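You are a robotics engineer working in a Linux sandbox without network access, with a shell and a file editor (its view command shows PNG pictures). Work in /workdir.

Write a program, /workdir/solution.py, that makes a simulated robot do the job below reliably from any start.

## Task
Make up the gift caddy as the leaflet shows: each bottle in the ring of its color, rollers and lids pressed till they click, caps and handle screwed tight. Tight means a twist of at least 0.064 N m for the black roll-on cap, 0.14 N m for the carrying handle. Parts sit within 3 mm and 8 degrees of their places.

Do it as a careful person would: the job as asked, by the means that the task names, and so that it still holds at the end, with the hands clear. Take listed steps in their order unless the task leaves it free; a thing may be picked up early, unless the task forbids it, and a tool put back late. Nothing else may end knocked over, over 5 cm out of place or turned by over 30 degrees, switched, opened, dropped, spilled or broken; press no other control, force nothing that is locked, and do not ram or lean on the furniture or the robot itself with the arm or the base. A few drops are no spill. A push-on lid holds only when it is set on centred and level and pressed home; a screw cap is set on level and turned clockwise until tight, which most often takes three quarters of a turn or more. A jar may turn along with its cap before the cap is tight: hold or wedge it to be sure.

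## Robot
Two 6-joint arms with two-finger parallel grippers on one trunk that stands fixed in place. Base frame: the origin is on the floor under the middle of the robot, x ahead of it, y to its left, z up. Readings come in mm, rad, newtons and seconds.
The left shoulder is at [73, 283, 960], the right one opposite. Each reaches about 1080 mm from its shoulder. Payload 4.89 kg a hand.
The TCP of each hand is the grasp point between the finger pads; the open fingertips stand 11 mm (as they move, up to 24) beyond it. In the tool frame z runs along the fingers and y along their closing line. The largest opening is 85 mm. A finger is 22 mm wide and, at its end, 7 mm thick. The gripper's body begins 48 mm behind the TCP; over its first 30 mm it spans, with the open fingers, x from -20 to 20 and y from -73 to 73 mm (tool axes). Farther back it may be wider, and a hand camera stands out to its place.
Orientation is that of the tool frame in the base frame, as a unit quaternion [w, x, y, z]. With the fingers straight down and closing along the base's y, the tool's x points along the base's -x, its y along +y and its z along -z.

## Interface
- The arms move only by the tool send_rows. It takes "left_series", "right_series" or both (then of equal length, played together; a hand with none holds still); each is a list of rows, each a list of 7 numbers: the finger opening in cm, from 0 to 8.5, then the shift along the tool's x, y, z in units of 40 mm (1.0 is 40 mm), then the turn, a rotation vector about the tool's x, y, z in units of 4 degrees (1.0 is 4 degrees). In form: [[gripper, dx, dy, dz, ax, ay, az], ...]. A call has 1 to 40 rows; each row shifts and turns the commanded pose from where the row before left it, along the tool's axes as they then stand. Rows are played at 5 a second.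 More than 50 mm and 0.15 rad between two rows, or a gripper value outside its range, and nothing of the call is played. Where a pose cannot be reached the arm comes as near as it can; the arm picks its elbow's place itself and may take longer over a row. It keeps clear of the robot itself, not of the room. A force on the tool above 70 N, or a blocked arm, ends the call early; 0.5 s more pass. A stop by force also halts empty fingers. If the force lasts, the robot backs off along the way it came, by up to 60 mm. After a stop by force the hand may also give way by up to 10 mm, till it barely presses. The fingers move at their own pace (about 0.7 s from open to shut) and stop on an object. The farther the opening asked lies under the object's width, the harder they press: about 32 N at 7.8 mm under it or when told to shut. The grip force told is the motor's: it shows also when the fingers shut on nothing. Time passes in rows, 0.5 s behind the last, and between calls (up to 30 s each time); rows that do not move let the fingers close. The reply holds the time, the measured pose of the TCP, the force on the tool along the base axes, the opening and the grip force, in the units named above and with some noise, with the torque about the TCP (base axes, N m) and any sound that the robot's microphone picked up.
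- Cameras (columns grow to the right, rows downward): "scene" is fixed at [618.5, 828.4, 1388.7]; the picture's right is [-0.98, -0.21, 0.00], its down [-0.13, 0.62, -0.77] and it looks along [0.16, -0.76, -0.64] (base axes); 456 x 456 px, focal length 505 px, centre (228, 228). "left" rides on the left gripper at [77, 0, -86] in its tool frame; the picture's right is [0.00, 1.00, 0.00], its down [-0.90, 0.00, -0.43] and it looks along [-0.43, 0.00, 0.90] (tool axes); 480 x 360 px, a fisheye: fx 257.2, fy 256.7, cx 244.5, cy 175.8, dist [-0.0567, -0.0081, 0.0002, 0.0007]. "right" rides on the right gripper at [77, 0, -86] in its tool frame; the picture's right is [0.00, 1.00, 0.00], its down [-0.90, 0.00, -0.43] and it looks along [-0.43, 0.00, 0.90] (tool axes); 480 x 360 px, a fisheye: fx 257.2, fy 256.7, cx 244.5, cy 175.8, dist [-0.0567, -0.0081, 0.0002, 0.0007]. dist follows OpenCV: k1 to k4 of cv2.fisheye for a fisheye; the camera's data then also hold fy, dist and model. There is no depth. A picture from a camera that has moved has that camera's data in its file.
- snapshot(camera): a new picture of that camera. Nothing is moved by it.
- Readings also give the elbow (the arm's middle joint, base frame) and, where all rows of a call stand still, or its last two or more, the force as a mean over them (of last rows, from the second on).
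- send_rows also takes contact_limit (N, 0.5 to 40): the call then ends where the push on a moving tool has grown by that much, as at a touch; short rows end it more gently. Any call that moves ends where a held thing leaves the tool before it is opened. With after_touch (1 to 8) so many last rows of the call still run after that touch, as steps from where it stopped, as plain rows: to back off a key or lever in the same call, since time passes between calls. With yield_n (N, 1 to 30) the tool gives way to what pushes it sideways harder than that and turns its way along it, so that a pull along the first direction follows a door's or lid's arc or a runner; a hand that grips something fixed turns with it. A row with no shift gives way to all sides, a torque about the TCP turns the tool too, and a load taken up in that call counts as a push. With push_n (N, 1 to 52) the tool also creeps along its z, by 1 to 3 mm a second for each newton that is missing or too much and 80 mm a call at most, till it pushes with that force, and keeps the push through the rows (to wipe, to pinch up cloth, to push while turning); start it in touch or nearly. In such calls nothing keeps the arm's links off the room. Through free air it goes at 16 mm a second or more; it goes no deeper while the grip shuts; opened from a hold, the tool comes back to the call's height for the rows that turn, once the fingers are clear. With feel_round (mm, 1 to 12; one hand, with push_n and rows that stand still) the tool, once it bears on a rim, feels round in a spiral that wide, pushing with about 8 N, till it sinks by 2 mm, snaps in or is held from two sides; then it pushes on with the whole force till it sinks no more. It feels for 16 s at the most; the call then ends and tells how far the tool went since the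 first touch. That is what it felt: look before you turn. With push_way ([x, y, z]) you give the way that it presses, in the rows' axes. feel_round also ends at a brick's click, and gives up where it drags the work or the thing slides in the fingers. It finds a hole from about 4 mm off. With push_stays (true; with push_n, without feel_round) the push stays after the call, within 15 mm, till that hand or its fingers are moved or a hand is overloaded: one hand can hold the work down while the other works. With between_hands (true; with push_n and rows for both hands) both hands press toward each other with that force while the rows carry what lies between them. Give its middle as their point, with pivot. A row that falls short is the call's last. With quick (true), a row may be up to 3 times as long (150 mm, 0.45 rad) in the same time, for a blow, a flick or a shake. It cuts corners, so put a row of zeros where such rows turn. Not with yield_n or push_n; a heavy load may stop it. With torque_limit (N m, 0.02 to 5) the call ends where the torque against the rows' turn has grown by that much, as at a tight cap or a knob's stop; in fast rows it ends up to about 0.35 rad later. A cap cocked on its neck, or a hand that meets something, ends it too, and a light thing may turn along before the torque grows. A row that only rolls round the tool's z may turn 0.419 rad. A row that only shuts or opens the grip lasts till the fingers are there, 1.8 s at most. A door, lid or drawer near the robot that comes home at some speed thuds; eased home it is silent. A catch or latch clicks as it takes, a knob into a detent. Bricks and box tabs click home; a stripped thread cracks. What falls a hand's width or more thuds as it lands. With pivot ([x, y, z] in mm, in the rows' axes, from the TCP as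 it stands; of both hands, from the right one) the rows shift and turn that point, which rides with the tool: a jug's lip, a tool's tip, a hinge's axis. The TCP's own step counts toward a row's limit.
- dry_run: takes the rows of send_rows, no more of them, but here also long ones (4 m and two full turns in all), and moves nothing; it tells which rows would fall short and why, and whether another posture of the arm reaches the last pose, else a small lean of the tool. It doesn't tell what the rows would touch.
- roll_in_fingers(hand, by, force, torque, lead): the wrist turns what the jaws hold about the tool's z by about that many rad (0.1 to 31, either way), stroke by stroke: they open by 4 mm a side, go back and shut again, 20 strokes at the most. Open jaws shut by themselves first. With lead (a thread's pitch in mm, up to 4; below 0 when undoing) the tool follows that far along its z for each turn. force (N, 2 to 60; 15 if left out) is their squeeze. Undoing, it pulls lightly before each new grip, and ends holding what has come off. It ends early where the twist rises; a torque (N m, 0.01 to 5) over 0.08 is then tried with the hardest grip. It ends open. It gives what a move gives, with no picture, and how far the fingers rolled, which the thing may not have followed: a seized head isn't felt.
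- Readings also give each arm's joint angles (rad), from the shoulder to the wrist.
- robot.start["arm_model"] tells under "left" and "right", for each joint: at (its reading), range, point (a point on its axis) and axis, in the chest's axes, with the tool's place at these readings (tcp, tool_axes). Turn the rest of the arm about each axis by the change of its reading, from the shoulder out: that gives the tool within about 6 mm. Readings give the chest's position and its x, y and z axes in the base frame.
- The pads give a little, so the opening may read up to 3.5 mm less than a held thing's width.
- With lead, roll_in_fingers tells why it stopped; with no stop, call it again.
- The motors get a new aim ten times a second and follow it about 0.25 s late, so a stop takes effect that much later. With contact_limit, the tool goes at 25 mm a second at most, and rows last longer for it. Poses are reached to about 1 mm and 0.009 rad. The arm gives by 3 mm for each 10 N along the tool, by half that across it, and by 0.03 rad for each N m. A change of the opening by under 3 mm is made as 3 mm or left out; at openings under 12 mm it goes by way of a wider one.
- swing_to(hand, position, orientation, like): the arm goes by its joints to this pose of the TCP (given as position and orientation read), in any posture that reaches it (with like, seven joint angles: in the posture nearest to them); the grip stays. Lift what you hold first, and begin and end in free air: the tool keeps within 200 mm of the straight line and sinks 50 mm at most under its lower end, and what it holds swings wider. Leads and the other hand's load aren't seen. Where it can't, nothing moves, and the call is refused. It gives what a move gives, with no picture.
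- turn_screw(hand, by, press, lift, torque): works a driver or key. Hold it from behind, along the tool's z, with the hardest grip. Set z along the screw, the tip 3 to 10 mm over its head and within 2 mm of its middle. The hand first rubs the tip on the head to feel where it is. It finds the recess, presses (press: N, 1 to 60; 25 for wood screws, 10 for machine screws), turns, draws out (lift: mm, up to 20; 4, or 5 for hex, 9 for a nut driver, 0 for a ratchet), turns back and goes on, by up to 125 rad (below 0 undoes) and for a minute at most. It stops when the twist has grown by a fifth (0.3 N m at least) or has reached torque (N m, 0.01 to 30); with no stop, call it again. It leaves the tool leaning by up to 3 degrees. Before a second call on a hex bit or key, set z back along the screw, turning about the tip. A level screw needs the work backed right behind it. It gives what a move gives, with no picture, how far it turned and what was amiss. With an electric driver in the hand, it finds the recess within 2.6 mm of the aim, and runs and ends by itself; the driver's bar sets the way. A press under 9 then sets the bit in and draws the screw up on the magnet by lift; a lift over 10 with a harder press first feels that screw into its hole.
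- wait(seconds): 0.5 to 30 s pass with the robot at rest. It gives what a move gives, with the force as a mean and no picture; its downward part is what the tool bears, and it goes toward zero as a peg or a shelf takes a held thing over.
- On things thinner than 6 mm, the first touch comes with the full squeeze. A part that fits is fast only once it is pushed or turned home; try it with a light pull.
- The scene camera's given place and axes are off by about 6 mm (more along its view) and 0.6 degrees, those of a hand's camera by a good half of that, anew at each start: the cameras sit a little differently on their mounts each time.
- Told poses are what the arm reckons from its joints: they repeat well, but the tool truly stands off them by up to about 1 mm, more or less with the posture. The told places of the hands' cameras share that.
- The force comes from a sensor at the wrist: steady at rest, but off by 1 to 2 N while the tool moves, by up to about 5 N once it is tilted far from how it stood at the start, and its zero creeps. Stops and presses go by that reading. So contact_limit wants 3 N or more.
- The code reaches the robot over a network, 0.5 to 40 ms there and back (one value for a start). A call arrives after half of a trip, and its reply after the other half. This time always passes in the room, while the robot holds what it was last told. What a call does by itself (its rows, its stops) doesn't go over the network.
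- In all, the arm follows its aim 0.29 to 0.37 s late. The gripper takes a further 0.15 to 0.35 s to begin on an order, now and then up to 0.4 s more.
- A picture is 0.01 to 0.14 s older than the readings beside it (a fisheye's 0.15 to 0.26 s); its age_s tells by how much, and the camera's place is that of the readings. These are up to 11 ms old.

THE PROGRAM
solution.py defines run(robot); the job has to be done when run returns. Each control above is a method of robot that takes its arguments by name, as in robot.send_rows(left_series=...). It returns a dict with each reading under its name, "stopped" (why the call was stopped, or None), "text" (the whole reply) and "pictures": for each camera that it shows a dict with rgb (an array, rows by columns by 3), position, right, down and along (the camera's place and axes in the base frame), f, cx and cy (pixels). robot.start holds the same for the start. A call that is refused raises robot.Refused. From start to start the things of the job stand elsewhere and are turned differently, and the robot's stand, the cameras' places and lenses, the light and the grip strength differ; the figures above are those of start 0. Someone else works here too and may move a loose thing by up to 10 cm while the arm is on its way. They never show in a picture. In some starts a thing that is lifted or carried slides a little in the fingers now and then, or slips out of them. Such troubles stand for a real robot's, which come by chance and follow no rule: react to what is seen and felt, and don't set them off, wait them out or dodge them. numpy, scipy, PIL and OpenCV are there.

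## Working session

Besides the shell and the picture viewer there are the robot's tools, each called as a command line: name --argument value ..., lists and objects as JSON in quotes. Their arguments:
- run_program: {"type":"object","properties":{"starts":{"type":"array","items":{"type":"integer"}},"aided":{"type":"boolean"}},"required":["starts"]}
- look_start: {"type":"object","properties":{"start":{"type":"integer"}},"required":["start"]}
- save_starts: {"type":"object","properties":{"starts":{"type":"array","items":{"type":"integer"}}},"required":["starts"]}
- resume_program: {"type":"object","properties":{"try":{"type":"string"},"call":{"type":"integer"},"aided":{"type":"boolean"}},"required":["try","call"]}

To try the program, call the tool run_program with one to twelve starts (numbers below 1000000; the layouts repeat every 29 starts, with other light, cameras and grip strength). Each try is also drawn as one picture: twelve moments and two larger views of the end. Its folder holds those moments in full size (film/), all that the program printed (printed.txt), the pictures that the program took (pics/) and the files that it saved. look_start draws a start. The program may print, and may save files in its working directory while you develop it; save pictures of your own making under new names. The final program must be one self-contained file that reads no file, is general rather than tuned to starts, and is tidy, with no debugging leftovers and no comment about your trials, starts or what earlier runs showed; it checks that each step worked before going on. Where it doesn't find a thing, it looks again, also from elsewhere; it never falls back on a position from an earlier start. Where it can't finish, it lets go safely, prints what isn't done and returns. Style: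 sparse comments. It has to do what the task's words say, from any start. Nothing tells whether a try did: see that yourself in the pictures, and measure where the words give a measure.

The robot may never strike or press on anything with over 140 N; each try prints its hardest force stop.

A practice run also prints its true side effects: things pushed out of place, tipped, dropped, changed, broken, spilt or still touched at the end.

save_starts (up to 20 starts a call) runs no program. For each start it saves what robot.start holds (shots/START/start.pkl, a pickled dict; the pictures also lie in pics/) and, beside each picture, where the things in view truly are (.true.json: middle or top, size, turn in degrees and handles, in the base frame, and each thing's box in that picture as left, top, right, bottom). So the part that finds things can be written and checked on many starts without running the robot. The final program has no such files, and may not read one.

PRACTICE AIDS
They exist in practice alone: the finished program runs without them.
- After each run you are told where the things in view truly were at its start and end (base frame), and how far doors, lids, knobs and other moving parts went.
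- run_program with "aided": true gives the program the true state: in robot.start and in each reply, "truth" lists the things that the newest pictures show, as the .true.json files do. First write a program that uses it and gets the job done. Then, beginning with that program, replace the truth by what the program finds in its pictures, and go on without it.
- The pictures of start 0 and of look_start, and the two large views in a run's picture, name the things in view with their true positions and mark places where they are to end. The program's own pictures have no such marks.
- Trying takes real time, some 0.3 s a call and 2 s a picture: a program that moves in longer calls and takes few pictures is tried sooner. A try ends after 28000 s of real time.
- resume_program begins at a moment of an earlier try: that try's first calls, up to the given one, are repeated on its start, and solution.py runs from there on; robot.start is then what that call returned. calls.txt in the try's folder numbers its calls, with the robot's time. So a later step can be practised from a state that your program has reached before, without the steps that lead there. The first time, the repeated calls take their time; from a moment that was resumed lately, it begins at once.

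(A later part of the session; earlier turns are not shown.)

```bash
cd /workdir && grep -v "trying again" runs/023_start87/printed.txt | cut -c1-200 | head -230
```

```text
  61.7 survey [844.14, 55.16, 740.44] {'bottle': 4, 'roller': 4, 'cap': 4, 'pot': 3, 'lid': 3, 'dipper': 1, 'handle': 1} [('bottle board', array([808., 326.])), ('pot board', array([ 808., -225.]))] [
  61.7 -- lavender bottle (-84, 46) real 69 cpu 12
  79.0 pick left bottle [885.9, 297.4, 787.0] [0.0, 0.0, 1.0] lean 0 open 44
  89.5  got 25.5
 105.4    #63 insert l [753.5, 23.9, 814.5] F [-0.16, -0.48, -0.14] Tz 0.01 w 25.5  
 107.9    #64 insert l [753.6, 23.8, 802.0] F [-0.21, -0.68, 0.0] Tz 0.01 w 25.5  
 111.7 -- lavender bottle (-84, 46) real 131 cpu 13
 111.7 -- green bottle (-28, 46) real 131 cpu 13
 123.2 pick left bottle [784.9, 476.2, 777.0] [-0.0, 0.0, 1.0] lean 0 open 44
 133.9  got 25.5
 153.2    #93 insert l [792.8, 65.2, 821.9] F [-0.58, -0.31, 0.41] Tz 0.01 w 25.5  
 155.6    #94 insert l [792.6, 65.2, 808.4] F [-0.21, -0.29, 0.07] Tz 0.01 w 25.5  
 159.5 -- green bottle (-28, 46) real 184 cpu 15
 159.5 -- rose bottle (28, 46) real 184 cpu 15
 169.5 pick left bottle [945.1, 253.4, 777.0] [0.0, -0.0, 1.0] lean 0 open 44
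 180.2  got 25.5
 194.6    #123 insert l [828.5, 106.4, 815.4] F [-0.14, -0.1, -0.26] Tz 0.02 w 25.5  
 197.1    #124 insert l [828.5, 106.5, 803.3] F [-0.33, -0.53, -0.31] Tz 0.01 w 25.5  
 200.9 -- rose bottle (28, 46) real 231 cpu 17
 200.9 -- citrus bottle (84, 46) real 231 cpu 17
 211.3 pick left bottle [957.9, 335.2, 777.0] [0.0, -0.0, 1.0] lean 0 open 44
 221.8  got 25.8
 235.7    #153 insert l [867.2, 148.8, 814.6] F [-0.55, -0.1, -0.16] Tz 0.01 w 25.8  
 238.1    #154 insert l [866.8, 148.9, 802.1] F [-0.58, -0.46, -0.01] Tz 0.01 w 25.8  
 242.2 -- citrus bottle (84, 46) real 277 cpu 19
 242.2 -- lavender roller (-84, 46) real 277 cpu 19
 262.4 pick right roller [704.8, 397.9, 758.0] [-0.81, -0.59, 0.0] lean 45 open 34
 273.0  got 15.6
 302.6    #187 insert r [763.1, 8.3, 846.8] F [-0.39, -0.76, 0.68] Tz -0.07 w 15.6  
 304.0    #188 insert r [763.0, 8.1, 844.7] F [-0.41, -0.71, 0.92] Tz -0.02 w 15.6  
 307.8 -- lavender roller (-84, 46) real 353 cpu 22
 323.3    #197 press l [754.1, 24.3, 867.0] F [-0.51, -0.1, 0.37] Tz 0.0 w 0.0  
 324.7    #198 press l [753.9, 24.3, 864.0] F [-0.15, -0.28, 0.18] Tz 0.01 w 0.0  
 326.1    #199 press l [754.3, 24.2, 862.3] F [-0.56, -0.29, 3.13] Tz 0.01 w 0.0  
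 327.6    #200 press l [754.6, 24.0, 862.1] F [-0.7, -0.18, 7.38] Tz 0.0 w 0.0  
 329.0    #201 press l [755.2, 23.8, 862.1] F [-1.33, -0.01, 12.81] Tz 0.0 w 0.0  
 330.4    #202 press l [754.7, 23.7, 860.8] F [-1.41, 0.28, 16.34] Tz 0.0 w 0.0 snap 
 331.8    #203 press l [755.5, 23.9, 860.9] F [-2.02, 0.03, 21.71] Tz 0.0 w 0.0  
 333.9    #204 press l [754.2, 24.5, 891.7] F [-0.26, -0.41, -0.12] Tz -0.01 w 0.0  
 333.9 -- green roller (-28, 46) real 383 cpu 22
 347.2 pick left roller [843.1, 364.7, 758.0] [-0.02, -1.0, 0.0] lean 45 open 34
 357.1  got 16.0
 374.8    #229 insert l [772.7, 70.5, 847.7] F [-0.46, 1.42, -0.61] Tz -0.09 w 16.0  
 376.3    #230 insert l [772.8, 70.4, 844.4] F [-0.49, 1.18, -0.73] Tz -0.06 w 16.0  
 380.1 -- green roller (-28, 46) real 440 cpu 24
 393.3    #239 press r [790.8, 65.2, 867.4] F [-0.09, 0.03, 0.0] Tz 0.03 w 0.0  
 394.7    #240 press r [790.9, 65.0, 864.4] F [0.05, 0.19, -0.05] Tz 0.04 w 0.0  
 396.2    #241 press r [790.8, 65.1, 862.5] F [-0.16, -0.1, 2.36] Tz 0.03 w 0.0  
 397.6    #242 press r [791.1, 65.3, 862.2] F [-0.3, -0.23, 6.94] Tz 0.04 w 0.0  
 399.0    #243 press r [792.0, 65.8, 862.0] F [-0.47, -0.5, 11.48] Tz 0.04 w 0.0  
 400.4    #244 press r [791.8, 65.8, 861.1] F [-0.98, -0.45, 14.65] Tz 0.03 w 0.0 snap 
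 401.9    #245 press r [791.9, 66.0, 860.9] F [-1.15, -0.59, 20.39] Tz 0.03 w 0.0  
 403.9    #246 press r [790.8, 65.3, 893.1] F [-0.28, 0.1, -0.39] Tz 0.0 w 0.0  
 403.9 -- rose roller (28, 46) real 468 cpu 24
 418.4 pick left roller [766.1, 241.2, 758.0] [0.61, -0.8, -0.0] lean 15 open 34
 428.2  got 16.0
 446.0    #272 insert l [808.5, 111.5, 846.1] F [-0.98, 3.05, -1.6] Tz -0.28 w 16.0  
 447.4    #273 insert l [808.7, 111.5, 843.8] F [-1.29, 3.0, -1.38] Tz -0.22 w 16.0  
 451.3 -- rose roller (28, 46) real 531 cpu 26
 464.6    #282 press l [829.3, 107.1, 866.9] F [-0.63, -0.52, 0.2] Tz 0.01 w 0.0  
 466.1    #283 press l [829.2, 107.0, 863.9] F [-0.39, -0.75, 0.24] Tz 0.01 w 0.0  
 467.5    #284 press l [829.1, 106.9, 862.4] F [-0.35, -0.86, 3.07] Tz 0.01 w 0.0  
 468.9    #285 press l [829.0, 106.9, 862.1] F [-0.57, -0.83, 7.58] Tz 0.0 w 0.0  
 470.4    #286 press l [829.9, 106.9, 861.6] F [-0.92, -0.49, 12.64] Tz 0.01 w 0.0  
 471.8    #287 press l [829.7, 106.9, 861.0] F [-0.8, -0.49, 14.81] Tz 0.0 w 0.0 snap 
 473.2    #288 press l [830.0, 106.7, 860.8] F [-1.21, -0.17, 21.24] Tz 0.0 w 0.0  
 475.2    #289 press l [828.6, 107.3, 892.8] F [-0.58, -0.57, -0.07] Tz 0.0 w 0.0  
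 475.2 -- citrus roller (84, 46) real 557 cpu 26
 485.8 TROUBLE the roller is not where it was
 488.7 -- citrus roller (84, 46) real 573 cpu 31
 524.9 pick left roller [752.4, 339.8, 758.0] [-0.88, 0.47, 0.0] lean 0 open 21
 534.5  got 15.6
 549.3 put down [820.0, 370.0, 758.0] [-1.0, -0.0, -0.0]
 549.3 -- citrus roller (84, 46) real 639 cpu 45
 558.5 pick left roller [821.7, 370.1, 757.8] [0.81, 0.05, 0.58] lean 11 open 34
 568.3  got 15.6
 584.9    #348 insert l [846.8, 153.7, 849.3] F [-1.02, 1.14, 3.14] Tz -0.05 w 15.6  
 588.7    #351 insert l [847.5, 154.1, 849.2] F [-1.16, 1.08, 3.33] Tz -0.04 w 15.6  
 592.6    #354 insert l [846.8, 154.4, 849.3] F [-1.31, 0.99, 3.27] Tz -0.02 w 15.6  
 596.5    #357 insert l [846.8, 154.3, 849.2] F [-0.91, 1.11, 3.06] Tz -0.05 w 15.6  
 600.4    #360 insert l [845.8, 154.0, 849.2] F [-1.41, 1.14, 3.08] Tz -0.05 w 15.6  
 604.3    #363 insert l [846.2, 152.9, 849.2] F [-1.17, 1.07, 2.93] Tz -0.05 w 15.6  
 608.2    #366 insert l [846.9, 153.3, 849.3] F [-1.24, 0.9, 3.21] Tz -0.02 w 15.6  
 612.1    #369 insert l [847.8, 153.7, 849.1] F [-1.31, 1.05, 3.01] Tz -0.02 w 15.6  
 615.9    #372 insert l [847.4, 154.6, 849.3] F [-1.18, 1.16, 2.74] Tz -0.05 w 15.6  
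 619.8    #375 insert l [846.3, 154.2, 849.1] F [-1.14, 0.95, 2.89] Tz -0.03 w 15.6  
 623.7    #378 insert l [845.4, 152.8, 849.7] F [-1.18, 0.91, 2.84] Tz -0.05 w 15.3  
 627.6    #381 insert l [846.7, 152.2, 849.7] F [-1.19, 0.87, 3.18] Tz -0.02 w 15.3  
 631.5    #384 insert l [848.3, 153.0, 849.2] F [-1.18, 0.77, 2.96] Tz 0.0 w 15.3  
 632.5 TROUBLE the roller does not find its seat
 637.8 -- citrus roller (84, 46) real 739 cpu 47
 649.0    #400 insert l [847.2, 152.5, 849.5] F [-1.44, 1.14, 3.14] Tz -0.04 w 15.3  
 652.9    #403 insert l [847.4, 152.7, 849.6] F [-1.38, 1.13, 2.92] Tz -0.04 w 15.3  
 656.7    #406 insert l [847.0, 153.1, 849.6] F [-1.33, 0.81, 3.05] Tz -0.03 w 15.3  
 660.6    #409 insert l [846.9, 152.9, 849.7] F [-1.22, 0.92, 3.01] Tz -0.03 w 15.3  
 664.5    #412 insert l [846.1, 152.7, 849.5] F [-1.35, 0.99, 2.7] Tz -0.04 w 15.3  
 668.4    #415 insert l [846.1, 151.7, 849.5] F [-1.46, 0.95, 3.12] Tz -0.03 w 15.3  
 672.3    #418 insert l [847.4, 152.3, 849.5] F [-1.35, 1.03, 2.99] Tz -0.04 w 15.3  
 676.2    #421 insert l [848.4, 152.9, 849.3] F [-1.21, 1.0, 2.89] Tz -0.06 w 15.3  
 680.0    #424 insert l [847.1, 153.3, 849.6] F [-1.46, 0.81, 2.82] Tz -0.02 w 15.3  
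 683.9    #427 insert l [846.1, 153.0, 849.6] F [-1.3, 1.04, 3.18] Tz -0.05 w 15.3  
 687.8    #430 insert l [846.4, 152.0, 849.6] F [-1.42, 1.02, 2.83] Tz -0.04 w 15.3  
 691.7    #433 insert l [846.8, 151.2, 849.5] F [-1.47, 0.91, 2.82] Tz -0.03 w 15.3  
 695.6    #436 insert l [848.2, 152.2, 849.2] F [-1.24, 0.99, 2.51] Tz -0.04 w 15.3  
 696.6 TROUBLE the roller does not find its seat
 701.9 -- citrus roller (84, 46) real 821 cpu 48
 713.1    #452 insert l [847.1, 153.4, 849.6] F [-1.72, 1.04, 4.83] Tz -0.03 w 15.3  
 717.0    #455 insert l [847.4, 153.1, 849.6] F [-1.05, 0.51, 4.65] Tz -0.05 w 15.3  
 720.9    #458 insert l [846.7, 153.8, 849.6] F [-1.35, 1.18, 4.63] Tz -0.07 w 15.3  
 724.8    #461 insert l [846.5, 153.9, 849.6] F [-1.45, 0.85, 4.9] Tz -0.02 w 15.3  
 728.7    #464 insert l [845.6, 153.2, 849.7] F [-0.74, 0.68, 4.84] Tz -0.12 w 15.3  
 732.5    #467 insert l [846.3, 152.2, 849.8] F [-1.62, 0.71, 4.38] Tz -0.01 w 15.3  
 736.4    #470 insert l [847.5, 152.3, 849.6] F [-1.34, 1.12, 4.55] Tz -0.07 w 15.3  
 740.3    #473 insert l [847.6, 153.9, 849.5] F [-1.2, 1.14, 4.42] Tz -0.06 w 15.3  
 744.2    #476 insert l [847.0, 154.8, 849.6] F [-1.27, 1.16, 4.65] Tz -0.09 w 15.3  
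 748.1    #479 insert l [845.8, 154.0, 849.6] F [-1.39, 1.0, 4.66] Tz -0.06 w 15.3  
 752.0    #482 insert l [845.5, 152.6, 849.6] F [-1.12, 1.17, 4.88] Tz -0.08 w 15.3  
 755.9    #485 insert l [847.0, 152.1, 849.5] F [-1.31, 1.4, 4.51] Tz -0.08 w 15.3  
 759.8    #488 insert l [847.9, 152.3, 849.5] F [-1.43, 1.26, 4.85] Tz -0.08 w 15.3  
 760.8 TROUBLE the roller does not find its seat
 765.9 -- citrus roller (84, 46) real 903 cpu 48
 777.1    #504 insert l [847.1, 153.1, 849.4] F [-1.25, 1.11, 4.48] Tz -0.06 w 15.3  
 781.0    #507 insert l [847.8, 153.7, 849.2] F [-1.07, 1.43, 4.87] Tz -0.11 w 15.3  
 784.9    #510 insert l [847.3, 154.5, 849.4] F [-1.05, 1.47, 4.56] Tz -0.09 w 15.3  
 788.8    #513 insert l [846.5, 154.3, 849.3] F [-1.48, 1.5, 4.52] Tz -0.12 w 15.3  
 792.6    #516 insert l [846.7, 153.1, 849.4] F [-0.88, 1.85, 4.71] Tz -0.13 w 15.3  
 796.5    #519 insert l [846.6, 153.1, 849.5] F [-1.31, 1.2, 4.62] Tz -0.07 w 15.3  
 800.4    #522 insert l [847.7, 152.9, 849.2] F [-1.27, 1.15, 4.9] Tz -0.06 w 15.3  
 804.3    #525 insert l [848.3, 154.1, 849.3] F [-1.15, 1.16, 4.42] Tz -0.05 w 15.3  
 808.9    #528 insert l [847.1, 155.0, 849.9] F [-1.37, 1.1, 4.77] Tz -0.08 w 15.0  
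 812.8    #531 insert l [845.7, 154.5, 850.1] F [-0.75, 1.49, 4.81] Tz -0.13 w 15.0  
 816.7    #534 insert l [846.1, 153.4, 849.9] F [-0.93, 1.61, 4.83] Tz -0.13 w 15.0  
 820.6    #537 insert l [846.9, 151.8, 850.0] F [-1.01, 1.73, 4.8] Tz -0.13 w 15.0  
 824.5    #540 insert l [848.3, 152.5, 849.2] F [-1.22, 1.05, 4.86] Tz -0.07 w 15.0  
 825.5 TROUBLE the roller does not find its seat
 830.6 -- citrus roller (84, 46) real 987 cpu 49
 842.0    #556 insert l [847.6, 152.9, 849.9] F [-1.14, 1.38, 4.89] Tz -0.1 w 15.0  
 845.9    #559 insert l [848.5, 153.0, 849.4] F [-1.14, 1.15, 4.38] Tz -0.04 w 15.0  
 849.8    #562 insert l [848.0, 154.1, 850.0] F [-1.17, 1.21, 4.55] Tz -0.07 w 14.3  
 853.6    #565 insert l [847.2, 153.4, 850.1] F [-0.94, 1.19, 4.89] Tz -0.07 w 14.3  
 857.5    #568 insert l [846.7, 153.4, 850.0] F [-0.86, 1.4, 6.42] Tz -0.08 w 14.3  
 861.4    #571 insert l [847.2, 152.3, 850.2] F [-1.07, 1.2, 4.4] Tz -0.07 w 14.3  
 865.3    #574 insert l [848.0, 152.7, 849.6] F [-1.45, 1.15, 4.6] Tz -0.07 w 14.3  
 869.2    #577 insert l [848.3, 153.8, 849.8] F [-1.18, 1.33, 4.72] Tz -0.08 w 14.3  
 873.1    #580 insert l [847.2, 154.0, 850.0] F [-1.34, 1.29, 4.58] Tz -0.08 w 14.3  
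 877.0    #583 insert l [846.6, 153.7, 850.3] F [-1.39, 1.4, 4.87] Tz -0.09 w 14.3  
 880.9    #586 insert l [846.7, 152.7, 850.0] F [-1.12, 1.18, 4.63] Tz -0.06 w 14.3  
 884.7    #589 insert l [846.9, 151.8, 850.0] F [-1.67, 0.94, 4.55] Tz -0.03 w 14.3  
 888.6    #592 insert l [848.7, 152.6, 849.2] F [-1.23, 1.05, 4.71] Tz -0.07 w 14.3  
 889.6 TROUBLE the roller does not find its seat
 894.9 -- citrus roller (84, 46) real 1083 cpu 50
 906.4    #608 insert l [846.6, 153.6, 850.1] F [-1.75, 1.73, 4.66] Tz -0.12 w 14.3  
 910.2    #611 insert l [848.0, 153.2, 849.8] F [-1.22, 1.52, 4.6] Tz -0.1 w 14.3  
 914.1    #614 insert l [847.6, 154.0, 850.0] F [-0.98, 1.26, 4.81] Tz -0.1 w 14.3  
 918.0    #617 insert l [846.4, 153.6, 850.2] F [-1.08, 1.3, 4.92] Tz -0.08 w 14.3  
 921.9    #620 insert l [846.2, 153.7, 850.2] F [-0.26, 1.56, 4.83] Tz -0.11 w 14.3  
 925.8    #623 insert l [846.4, 152.8, 850.1] F [-1.15, 1.49, 4.64] Tz -0.12 w 14.3  
 929.7    #626 insert l [847.4, 153.3, 850.1] F [-0.98, 1.21, 4.74] Tz -0.09 w 14.3  
 933.6    #629 insert l [848.2, 153.7, 849.5] F [-1.04, 1.2, 4.91] Tz -0.08 w 14.3  
 937.5    #632 insert l [847.6, 154.6, 850.1] F [-1.26, 1.39, 4.82] Tz -0.07 w 14.3  
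 941.4    #635 insert l [846.4, 154.1, 850.2] F [-1.13, 1.36, 4.87] Tz -0.09 w 14.3  
 945.3    #638 insert l [845.8, 152.7, 850.4] F [-1.07, 1.36, 4.85] Tz -0.07 w 14.3  
 949.2    #641 insert l [847.1, 152.2, 850.1] F [-1.07, 1.25, 4.67] Tz -0.08 w 14.3  
 953.1    #644 insert l [847.8, 152.6, 849.7] F [-1.33, 1.46, 4.64] Tz -0.1 w 14.3  
 954.1 TROUBLE the roller does not find its seat
 959.4 -- citrus roller (84, 46) real 1182 cpu 51
 970.8    #660 insert l [847.3, 153.6, 850.2] F [-1.43, 1.31, 6.04] Tz -0.08 w 14.3  
 974.7    #663 insert l [847.2, 153.7, 850.1] F [-1.41, 1.15, 4.43] Tz -0.06 w 14.3  
 978.5    #666 insert l [847.0, 153.8, 850.2] F [-1.69, 1.28, 6.13] Tz -0.06 w 14.3  
 982.4    #669 insert l [847.0, 153.6, 850.3] F [-1.66, 1.28, 6.31] Tz -0.07 w 14.3  
 986.3    #672 insert l [845.8, 153.5, 850.3] F [-1.21, 1.09, 6.21] Tz -0.07 w 14.3  
 990.2    #675 insert l [847.2, 152.9, 850.2] F [-1.62, 1.33, 6.28] Tz -0.08 w 14.3  
 994.1    #678 insert l [847.1, 153.0, 850.3] F [-1.78, 1.02, 6.26] Tz -0.06 w 14.3  
 998.0    #681 insert l [848.2, 154.1, 850.1] F [-1.16, 1.21, 4.7] Tz -0.07 w 14.3  
1001.9    #684 insert l [847.0, 154.8, 850.3] F [-1.6, 1.83, 6.12] Tz -0.12 w 13.9  
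1005.8    #687 insert l [845.6, 154.2, 850.3] F [-1.63, 1.54, 6.21] Tz -0.12 w 13.9  
1009.6    #690 insert l [846.5, 152.7, 850.3] F [-1.12, 1.02, 6.13] Tz -0.06 w 13.9  
1013.5    #693 insert l [846.7, 151.8, 850.3] F [-1.59, 1.12, 6.22] Tz -0.08 w 13.9  
1018.0    #696 insert l [847.8, 152.4, 849.9] F [-1.09, 1.44, 4.87] Tz -0.1 w 13.9  
1019.1 TROUBLE the roller does not find its seat
1021.5    #698 withdraw l [848.5, 152.8, 890.9] F [-0.4, 1.3, -0.8] Tz -0.12 w 6.8 thud stopped in row 10 (left hand): the held thing left the tool; the comma
1024.2 -- citrus roller (84, 46) real 1279 cpu 52
1025.6 TROUBLE the roller slipped out of the fingers
1030.9 -- citrus roller (84, 46) real 1285 cpu 52
1068.9 TROUBLE the roller is not where it was
1071.6 -- citrus roller (84, 46) real 1332 cpu 63
1099.7 TROUBLE the roller is not where it was
1102.8 -- citrus roller (84, 46) real 1365 cpu 70
1122.0 pick left roller [897.7, 153.2, 775.0] [-0.76, 0.16, -0.64] lean 14 open 21
1131.7  got 16.0
1144.6    #754 put_down l [671.8, 160.1, 768.8] F [-0.9, -1.7, -0.1] Tz -0.19 w 16.0  stopped in row 10 (left hand): the force on the tool changed by as muc
1148.4 put down [660.0, 160.0, 749.0] [-1.0, -0.01, -0.0]
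1148.4 -- citrus roller (84, 46) real 1424 cpu 84
1161.7 pick left roller [660.6, 160.0, 748.0] [-1.0, -0.08, 0.0] lean 45 open 34
1171.8  got 16.0
1190.1    #781 insert l [870.8, 167.4, 847.7] F [0.18, -0.9, -0.63] Tz -0.06 w 16.0  
1191.6    #782 insert l [871.1, 167.4, 845.5] F [0.21, -0.9, -0.55] Tz -0.05 w 16.0  
1195.4 -- citrus roller (84, 46) real 1482 cpu 86
1208.8    #791 press l [866.0, 149.4, 867.0] F [-0.15, -0.43, 0.26] Tz -0.03 w 0.0  
1210.3    #792 press l [866.2, 149.1, 864.0] F [-0.22, -0.5, 0.53] Tz -0.03 w 0.0  
1211.7    #793 press l [866.1, 149.1, 862.4] F [-0.38, -0.55, 2.87] Tz -0.02 w 0.0  
1213.1    #794 press l [866.5, 149.0, 862.2] F [-0.67, -0.44, 7.15] Tz -0.02 w 0.0  
1214.6    #795 press l [866.7, 148.7, 861.9] F [-0.66, -0.05, 12.17] Tz -0.02 w 0.0  
1216.0    #796 press l [867.2, 149.0, 861.7] F [-1.23, -0.52, 17.13] Tz -0.02 w 0.0  
1217.4    #797 press l [867.8, 148.5, 861.5] F [-1.28, 0.23, 20.91] Tz -0.03 w 0.0  
1218.8    #798 press l [867.5, 148.4, 861.3] F [-1.12, 0.06, 26.0] Tz -0.02 w 0.0  
1220.3    #799 press l [867.9, 148.7, 860.6] F [-1.89, 0.12, 29.94] Tz -0.02 w 0.0 snap 
1222.3    #800 press l [865.9, 149.1, 892.7] F [-0.34, -0.49, 0.32] Tz -0.03 w 0.0  
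1222.3 -- lavender cap (-84, 46) real 1517 cpu 86
1233.8 pick left cap [835.2, 228.4, 765.5] [-0.0, 0.0, 1.0] lean 0 open 43.6
1244.5  got 25.2
1263.4    #825 insert l [753.7, 23.9, 867.7] F [-0.15, -0.34, 0.33] Tz -0.03 w 25.2  
1265.9    #826 insert l [753.8, 23.3, 855.3] F [-0.2, -0.7, 1.2] Tz -0.02 w 25.2  stopped in row 10 (left hand): the force on the tool changed by as muc
1265.9 TROUBLE the cap sticks on its way in
1271.0 -- lavender cap (-84, 46) real 1584 cpu 89
1271.0 TROUBLE the right hand has no free way
1277.0 -- lavender cap (-84, 46) real 1593 cpu 90
1277.0 TROUBLE the right hand has no free way
1279.7 -- lavender cap (-84, 46) real 1598 cpu 90
1279.7 TROUBLE the right hand has no free way
1279.7 -- lavender cap (-84, 46) real 1599 cpu 91
1279.7 TROUBLE the right hand has no free way
1279.7 -- lavender cap (-84, 46) real 1599 cpu 92
1279.7 TROUBLE the right hand has no free way
1279.7 -- lavender cap (-84, 46) real 1600 cpu 93
1279.7 TROUBLE the right hand has no free way
1279.7 -- lavender cap (-84, 46) real 1601 cpu 94
1279.7 TROUBLE the right hand has no free way
1279.7 -- lavender cap (-84, 46) real 1602 cpu 95
1279.7 TROUBLE the right hand has no free way
```

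View /workdir/runs/023_start87/film.png

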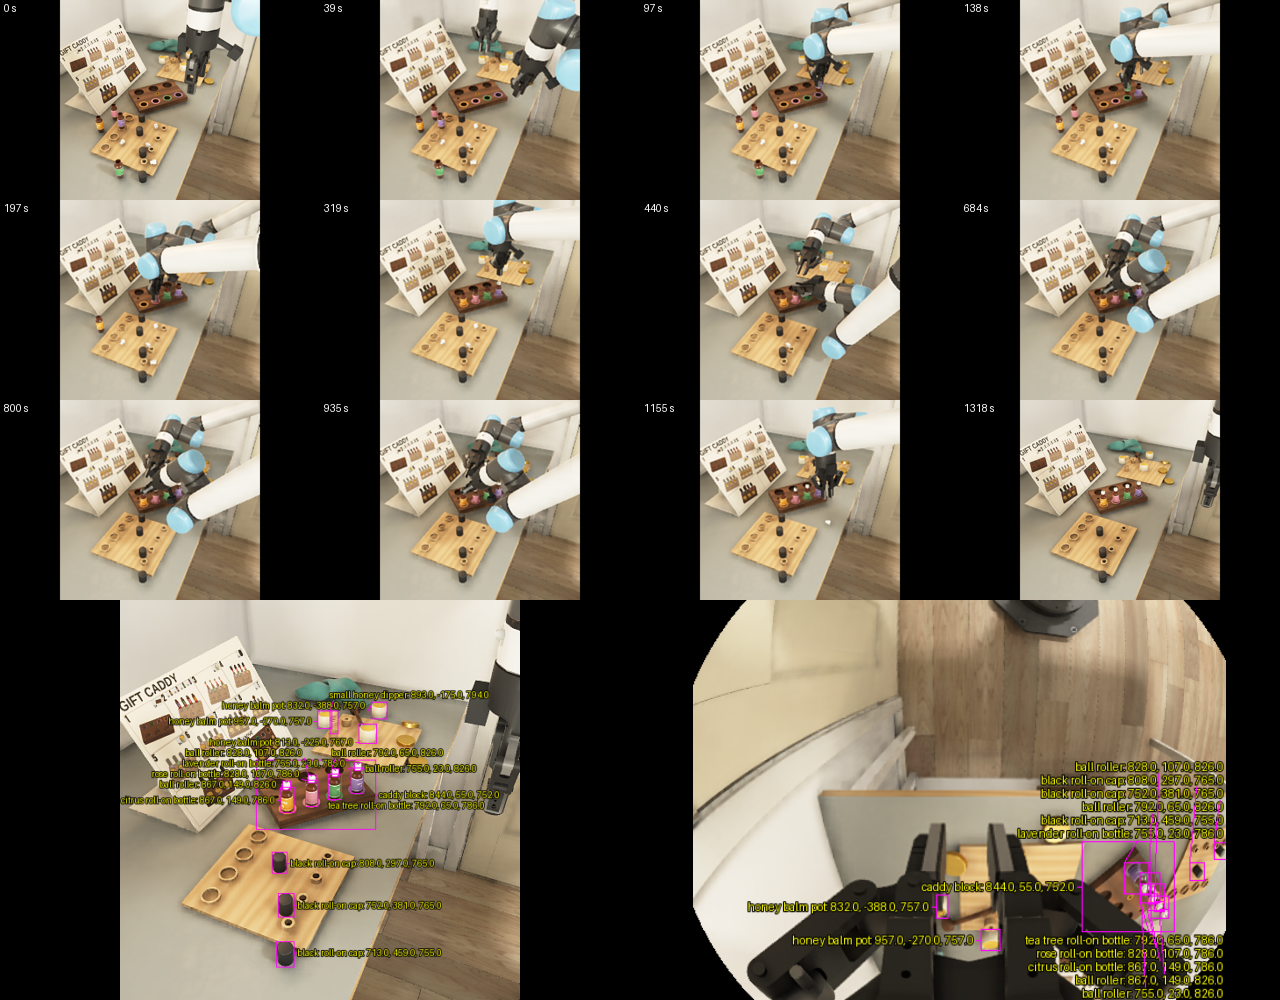

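```bash
cd /workdir && grep -v "trying again" runs/023_start88/printed.txt | cut -c1-170 | grep -v "press " | awk '/no free way/{c++; if(c>2) next} {print}' | head -210
```

```text
  57.1 survey [803.16, -28.94, 739.53] {'bottle': 4, 'roller': 4, 'cap': 4, 'pot': 3, 'lid': 3, 'dipper': 1, 'handle': 1} [('bottle board', array([807., 226.])), ('pot bo
  57.1 -- lavender bottle (-84, 46) real 66 cpu 12
  75.7 pick left bottle [941.3, 200.2, 777.0] [-0.0, 0.0, 1.0] lean 0 open 44
  86.5  got 26.0
 103.3    #62 insert l [708.5, -18.5, 813.3] F [-0.04, 0.66, -0.21] Tz 0.02 w 26.0  
 105.8    #63 insert l [708.3, -18.8, 800.6] F [0.23, 0.2, -0.28] Tz 0.0 w 26.0  
 109.9 -- lavender bottle (-84, 46) real 128 cpu 14
 109.9 -- green bottle (-28, 46) real 128 cpu 14
 120.6 pick left bottle [811.6, 277.1, 787.0] [0.0, -0.0, 1.0] lean 0 open 44
 130.7  got 25.5
 146.7    #92 insert l [760.4, 2.1, 820.9] F [0.26, 0.42, -0.4] Tz 0.01 w 25.5  
 149.2    #93 insert l [760.5, 2.2, 807.9] F [0.33, 0.34, -0.49] Tz 0.0 w 25.5  
 153.4 -- green bottle (-28, 46) real 177 cpu 16
 153.4 -- rose bottle (28, 46) real 177 cpu 16
 170.1 pick left bottle [973.8, 273.7, 753.0] [1.0, -0.01, 0.0] lean 0 open 44
 180.7  got 26.0
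 193.2    #112 put_down l [850.5, 424.1, 770.9] F [0.6, -0.2, 0.2] Tz 0.01 w 26.0  stopped in row 10 (left hand): the force on the tool changed by as muc
 197.1 put down [850.0, 450.0, 753.0] [-0.0, 1.0, 0.0]
 197.1 -- rose bottle (28, 46) real 228 cpu 26
 208.9 pick left bottle [848.4, 450.7, 753.0] [-0.0, 1.0, 0.0] lean 45 open 44
 219.2  got 25.5
 237.0    #139 insert l [808.7, 37.7, 816.3] F [2.55, 0.3, 0.71] Tz -0.31 w 25.5  
 239.4    #140 insert l [808.6, 37.6, 803.1] F [2.79, 0.44, 1.02] Tz -0.31 w 25.5  
 243.6 -- rose bottle (28, 46) real 279 cpu 28
 243.6 -- citrus bottle (84, 46) real 279 cpu 28
 259.1 pick left bottle [980.9, 156.2, 753.0] [0.98, 0.2, 0.0] lean 15 open 44
 269.2  got 25.5
 281.2    #159 put_down l [849.4, 449.0, 773.5] F [0.2, 0.1, 0.7] Tz 0.03 w 25.5  stopped in row 10 (left hand): the force on the tool changed by as muc
 285.1 put down [849.0, 451.0, 755.0] [0.0, 1.0, -0.0]
 285.1 -- citrus bottle (84, 46) real 328 cpu 37
 296.6 pick left bottle [848.9, 450.8, 753.0] [-0.01, 1.0, 0.0] lean 45 open 44
 306.7  got 25.5
 308.2    #174 travel l [848.1, 467.9, 941.7] F [2.6, 0.8, 0.3] Tz -0.3 w 16.5  stopped in row 4 (left hand): the held thing left the tool; the comman
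 308.2 TROUBLE the bottle slipped out of the fingers
 310.9 -- citrus bottle (84, 46) real 355 cpu 37
 339.3 pick left bottle [860.7, 491.9, 753.0] [0.15, 0.99, 0.0] lean 45 open 44
 350.1  got 25.5
 367.5    #212 insert l [859.8, 59.6, 815.8] F [2.8, 0.43, 0.3] Tz -0.28 w 25.5  
 370.0    #213 insert l [860.1, 59.5, 803.4] F [2.91, 0.32, 1.18] Tz -0.29 w 25.5  
 373.9 -- citrus bottle (84, 46) real 430 cpu 40
 373.9 -- lavender roller (-84, 46) real 430 cpu 40
 392.6 pick left roller [807.3, 235.9, 758.4] [-0.25, 0.87, -0.43] lean 9 open 26
 402.7  got 16.0
 417.6    #232 put_down l [643.5, 380.5, 770.4] F [1.9, -0.2, 1.3] Tz 0.02 w 16.0  stopped in row 10 (left hand): the force on the tool changed by as muc
 421.6 put down [650.0, 380.0, 750.0] [1.0, -0.0, 0.0]
 421.6 -- lavender roller (-84, 46) real 489 cpu 50
 432.5 pick left roller [655.1, 385.0, 748.0] [1.0, -0.04, -0.0] lean 45 open 34
 443.0  got 16.0
 465.7    #260 insert l [692.1, -8.4, 846.8] F [3.12, 0.14, 1.48] Tz -0.18 w 16.0  
 467.2    #261 insert l [692.1, -8.5, 844.7] F [3.1, 0.06, 1.35] Tz -0.15 w 16.0  
 471.1 -- lavender roller (-84, 46) real 548 cpu 53
 495.7 -- green roller (-28, 46) real 574 cpu 53
 510.7 pick left roller [772.1, 221.5, 758.0] [0.5, 0.87, -0.0] lean 45 open 34
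 521.7  got 16.0
 539.7    #303 insert l [741.0, 7.9, 844.8] F [2.87, -0.49, 1.58] Tz -0.04 w 16.0  
 541.1    #304 insert l [740.9, 8.2, 842.8] F [2.9, -0.33, 1.62] Tz -0.04 w 16.0  
 545.1 -- green roller (-28, 46) real 635 cpu 55
 569.3 -- rose roller (28, 46) real 660 cpu 55
 591.6 pick left roller [754.7, 130.6, 758.0] [-0.96, -0.26, 0.0] lean 0 open 26
 602.2  got 15.7
 618.0 put down [800.0, 300.0, 758.0] [-1.0, 0.0, 0.0]
 618.0 -- rose roller (28, 46) real 719 cpu 69
 637.3 pick left roller [799.9, 300.6, 758.0] [-0.83, -0.02, -0.56] lean 19 open 34
 647.6  got 16.0
 659.0    #355 put_down l [812.4, 300.0, 780.4] F [0.4, -0.2, 0.2] Tz 0.02 w 16.0  stopped in row 10 (left hand): the force on the tool changed by as muc
 662.9 put down [801.0, 300.0, 760.0] [-1.0, -0.0, -0.0]
 662.9 -- rose roller (28, 46) real 777 cpu 82
 676.2 pick left roller [793.8, 298.0, 758.8] [-0.81, -0.08, -0.57] lean 20 open 34
 686.5  got 16.0
 697.9    #372 put_down l [810.7, 299.8, 781.5] F [1.1, 0.3, 0.4] Tz 0.03 w 16.0  stopped in row 10 (left hand): the force on the tool changed by as muc
 701.8 put down [800.0, 300.0, 761.0] [-1.0, 0.01, -0.0]
 701.8 -- rose roller (28, 46) real 825 cpu 90
 710.5 pick left roller [792.3, 299.3, 758.0] [-0.99, 0.14, 0.0] lean 45 open 34
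 720.7  got 16.0
 738.5    #399 insert l [822.3, 41.6, 845.7] F [2.75, 0.58, 0.27] Tz -0.18 w 16.0  
 740.0    #400 insert l [822.3, 41.6, 843.6] F [2.74, 0.58, 0.15] Tz -0.19 w 16.0  
 744.0 -- rose roller (28, 46) real 875 cpu 92
 768.6 -- citrus roller (84, 46) real 900 cpu 92
 786.6 pick left roller [910.5, 372.0, 748.0] [0.94, 0.35, -0.0] lean 0 open 34
 796.9  got 16.0
 813.4 put down [651.0, 381.0, 748.0] [1.0, -0.0, 0.0]
 813.4 -- citrus roller (84, 46) real 957 cpu 105
 824.1 pick left roller [651.2, 376.8, 748.0] [1.0, -0.02, -0.0] lean 45 open 34
 834.6  got 16.0
 856.7    #459 insert l [845.7, 50.6, 846.0] F [2.98, -0.35, 1.77] Tz -0.06 w 16.0  
 858.2    #460 insert l [845.6, 50.4, 844.0] F [2.91, -0.12, 1.72] Tz -0.08 w 16.0  
 862.1 -- citrus roller (84, 46) real 1013 cpu 107
 881.5 -- lavender cap (-84, 46) real 1037 cpu 107
 894.4 pick left cap [720.8, 384.1, 755.5] [-0.0, 0.0, 1.0] lean 0 open 43.6
 905.4  got 25.5
 920.7    #500 insert l [708.6, -18.2, 866.8] F [0.87, -0.22, -0.02] Tz 0.0 w 25.5  
 923.6    #501 insert l [708.3, -18.2, 848.2] F [1.03, -0.07, -0.27] Tz 0.0 w 25.5  
 927.6 -- lavender cap (-84, 46) real 1094 cpu 109
 962.4    #519 stroke l [707.9, -17.6, 851.3] F [1.5, 0.35, 0.05] Tz 0.01 w 25.5  
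 971.5    #520 screw l [707.4, -17.9, 849.0] F [-0.4, 0.5, 5.7] Tz 0.02 w 25.5  
 972.4    #521 screw l [707.3, -17.8, 848.9] F [-0.4, 0.8, 5.6] Tz 0.02 w 25.5  
 983.5    #526 stroke l [707.9, -17.8, 848.2] F [1.28, -0.03, -0.23] Tz 0.0 w 26.0  
 984.6    #527 screw l [708.0, -17.7, 848.2] F [1.0, -0.2, 0.3] Tz -0.01 w 26.0  stopped in row 4 (left hand): the torque grew by the amount asked; the
 985.9    #528 stroke l [708.0, -17.8, 848.1] F [0.37, -0.02, 3.43] Tz 0.0 w 26.0  
 987.1    #529 stroke l [708.1, -17.8, 848.1] F [0.25, 0.17, 3.81] Tz 0.02 w 26.0  
 988.4    #530 stroke l [708.1, -17.8, 848.0] F [0.3, 0.29, 3.84] Tz 0.02 w 26.0  
 989.7    #531 stroke l [708.1, -17.8, 848.0] F [0.22, 0.45, 3.81] Tz 0.02 w 26.0  
 991.0    #532 stroke l [708.1, -17.8, 847.9] F [0.27, 0.59, 3.66] Tz 0.03 w 26.0  
 992.4    #533 stroke l [708.2, -17.7, 847.9] F [0.44, 0.45, 3.88] Tz 0.01 w 26.0  
 993.6    #534 stroke l [708.1, -17.8, 847.8] F [0.06, 0.32, 3.8] Tz 0.02 w 26.0  
 994.9    #535 stroke l [708.1, -17.8, 847.7] F [0.11, 0.34, 3.95] Tz 0.02 w 26.0  
 996.2    #536 stroke l [708.1, -17.8, 847.7] F [0.21, 0.49, 3.72] Tz 0.01 w 26.0  
 997.5    #537 stroke l [708.1, -17.8, 847.6] F [0.15, 0.37, 3.96] Tz 0.03 w 26.0  
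 998.8    #538 stroke l [708.1, -17.8, 847.6] F [0.31, 0.35, 3.83] Tz 0.02 w 26.0  
1000.0    #539 stroke l [708.1, -17.8, 847.6] F [0.33, 0.36, 3.74] Tz 0.02 w 26.0  
1008.3    #544 stroke l [708.0, -17.8, 848.4] F [1.53, 0.5, -0.12] Tz 0.01 w 26.0  
1014.0    #545 screw l [707.4, -17.5, 847.0] F [0.9, 0.2, 0.6] Tz -0.07 w 26.0  stopped in row 24 (left hand): the torque grew by the amount asked; th
1015.3    #546 stroke l [707.6, -17.8, 847.0] F [-0.87, 2.05, 5.92] Tz 0.12 w 26.0  
1016.6    #547 stroke l [707.7, -17.8, 847.0] F [-0.82, 1.66, 6.2] Tz 0.14 w 26.0  
1017.9    #548 stroke l [707.8, -17.7, 846.9] F [0.21, 0.63, 5.69] Tz 0.27 w 26.0  
1027.5 -- green cap (-28, 46) real 1268 cpu 112
1039.6 pick left cap [831.3, 138.6, 765.5] [0.0, 0.0, 1.0] lean 0 open 43.6
1050.2  got 25.2
1067.6    #580 insert l [760.4, 2.5, 867.6] F [0.95, -0.04, -0.27] Tz 0.01 w 25.2  
1070.5    #581 insert l [760.3, 2.8, 849.8] F [1.02, -0.21, -0.48] Tz 0.01 w 25.2  
1074.5 -- green cap (-28, 46) real 1332 cpu 114
1100.0    #598 stroke r [759.8, 2.4, 851.4] F [0.09, -2.32, 1.29] Tz -0.02 w 26.0  
1104.6    #599 screw r [760.1, 2.6, 850.3] F [0.7, -2.8, 2.9] Tz -0.01 w 26.0  
1113.4    #604 stroke r [760.2, 2.5, 851.3] F [-0.79, -2.55, 0.76] Tz 0.01 w 25.5  
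1117.5    #605 screw r [760.5, 2.9, 850.3] F [-0.2, -3.7, 3.7] Tz 0.02 w 25.5  
1126.1    #610 stroke r [759.4, 2.3, 849.7] F [-1.37, -1.78, 0.45] Tz -0.01 w 25.2  
1130.2    #611 screw r [760.5, 2.7, 848.7] F [2.1, -2.3, 3.4] Tz 0.02 w 25.2  
1139.7    #616 stroke r [760.0, 2.3, 848.2] F [-0.05, -2.25, 0.16] Tz -0.01 w 26.0  
1144.1    #617 screw r [760.2, 2.1, 847.1] F [0.9, -0.4, 2.1] Tz 0.01 w 25.5  
1152.5    #622 stroke r [760.0, 2.1, 848.0] F [-0.11, -1.39, -0.24] Tz 0.02 w 25.5  
1156.6    #623 screw r [760.2, 3.1, 845.9] F [-1.9, -0.2, 3.2] Tz 0.36 w 25.5  
1165.3    #628 stroke r [760.0, 3.1, 846.7] F [0.14, -0.12, 0.43] Tz 0.01 w 25.5  
1169.3    #629 screw r [759.4, 2.6, 845.3] F [-0.9, 0.0, 1.9] Tz 0.26 w 26.0  
1178.2    #634 stroke r [760.0, 3.2, 847.3] F [-0.35, -0.94, -0.1] Tz 0.03 w 25.5  
1182.3    #635 screw r [759.5, 3.1, 844.9] F [-3.9, -1.3, 2.9] Tz 0.43 w 25.2  
1191.1    #640 stroke r [760.4, 3.3, 847.3] F [-0.69, 1.25, -0.18] Tz -0.01 w 25.5  
1192.1    #641 screw r [760.3, 3.1, 847.3] F [-0.5, 0.2, 0.2] Tz -0.12 w 25.2  stopped in row 3 (right hand): the torque grew by the amount asked; th
1193.4    #642 stroke r [760.5, 3.3, 847.2] F [-0.52, 0.05, 5.07] Tz 0.15 w 25.2  
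1194.7    #643 stroke r [760.6, 2.9, 847.0] F [0.55, 0.09, 4.77] Tz 0.38 w 25.5  
1203.9 -- rose cap (28, 46) real 1588 cpu 115
1218.2 pick left cap [728.3, 277.3, 765.5] [0.0, 0.0, 1.0] lean 0 open 43.6
1228.9  got 25.5
1252.6    #676 insert l [811.8, 23.9, 868.4] F [1.32, -0.49, -0.14] Tz 0.01 w 25.5  
1255.5    #677 insert l [811.6, 24.0, 850.4] F [1.39, -0.38, -0.03] Tz 0.02 w 25.5  
1259.4 -- rose cap (28, 46) real 1656 cpu 118
1259.4 TROUBLE the right hand has no free way
1265.7 -- rose cap (28, 46) real 1661 cpu 118
1265.7 TROUBLE the right hand has no free way
1269.2 -- rose cap (28, 46) real 1664 cpu 119
1271.4 -- rose cap (28, 46) real 1666 cpu 120
1271.4 -- rose cap (28, 46) real 1667 cpu 120
1271.4 -- rose cap (28, 46) real 1667 cpu 121
1271.4 -- rose cap (28, 46) real 1668 cpu 121
1271.4 -- rose cap (28, 46) real 1669 cpu 122
1271.4 -- rose cap (28, 46) real 1669 cpu 122
1271.4 -- rose cap (28, 46) real 1670 cpu 123
1271.4 -- rose cap (28, 46) real 1670 cpu 124
1271.4 -- rose cap (28, 46) real 1671 cpu 124
1271.4 -- rose cap (28, 46) real 1672 cpu 125
1271.4 -- rose cap (28, 46) real 1672 cpu 125
1271.4 -- rose cap (28, 46) real 1673 cpu 126
1271.4 -- rose cap (28, 46) real 1673 cpu 127
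1271.4 -- rose cap (28, 46) real 1674 cpu 127
1271.4 -- rose cap (28, 46) real 1675 cpu 128
1271.4 -- rose cap (28, 46) real 1675 cpu 128
1271.4 -- rose cap (28, 46) real 1676 cpu 129
1271.4 -- rose cap (28, 46) real 1676 cpu 130
1271.4 -- rose cap (28, 46) real 1677 cpu 130
1271.4 -- rose cap (28, 46) real 1678 cpu 131
1271.4 -- rose cap (28, 46) real 1678 cpu 131
1271.4 -- rose cap (28, 46) real 1679 cpu 132
1271.4 -- rose cap (28, 46) real 1679 cpu 132
1271.4 -- rose cap (28, 46) real 1680 cpu 133
Not done: rose cap, citrus cap, pot, pot, pot, lid, lid, lid, dipper, handle
1298.9 real 1700 cpu 134
```

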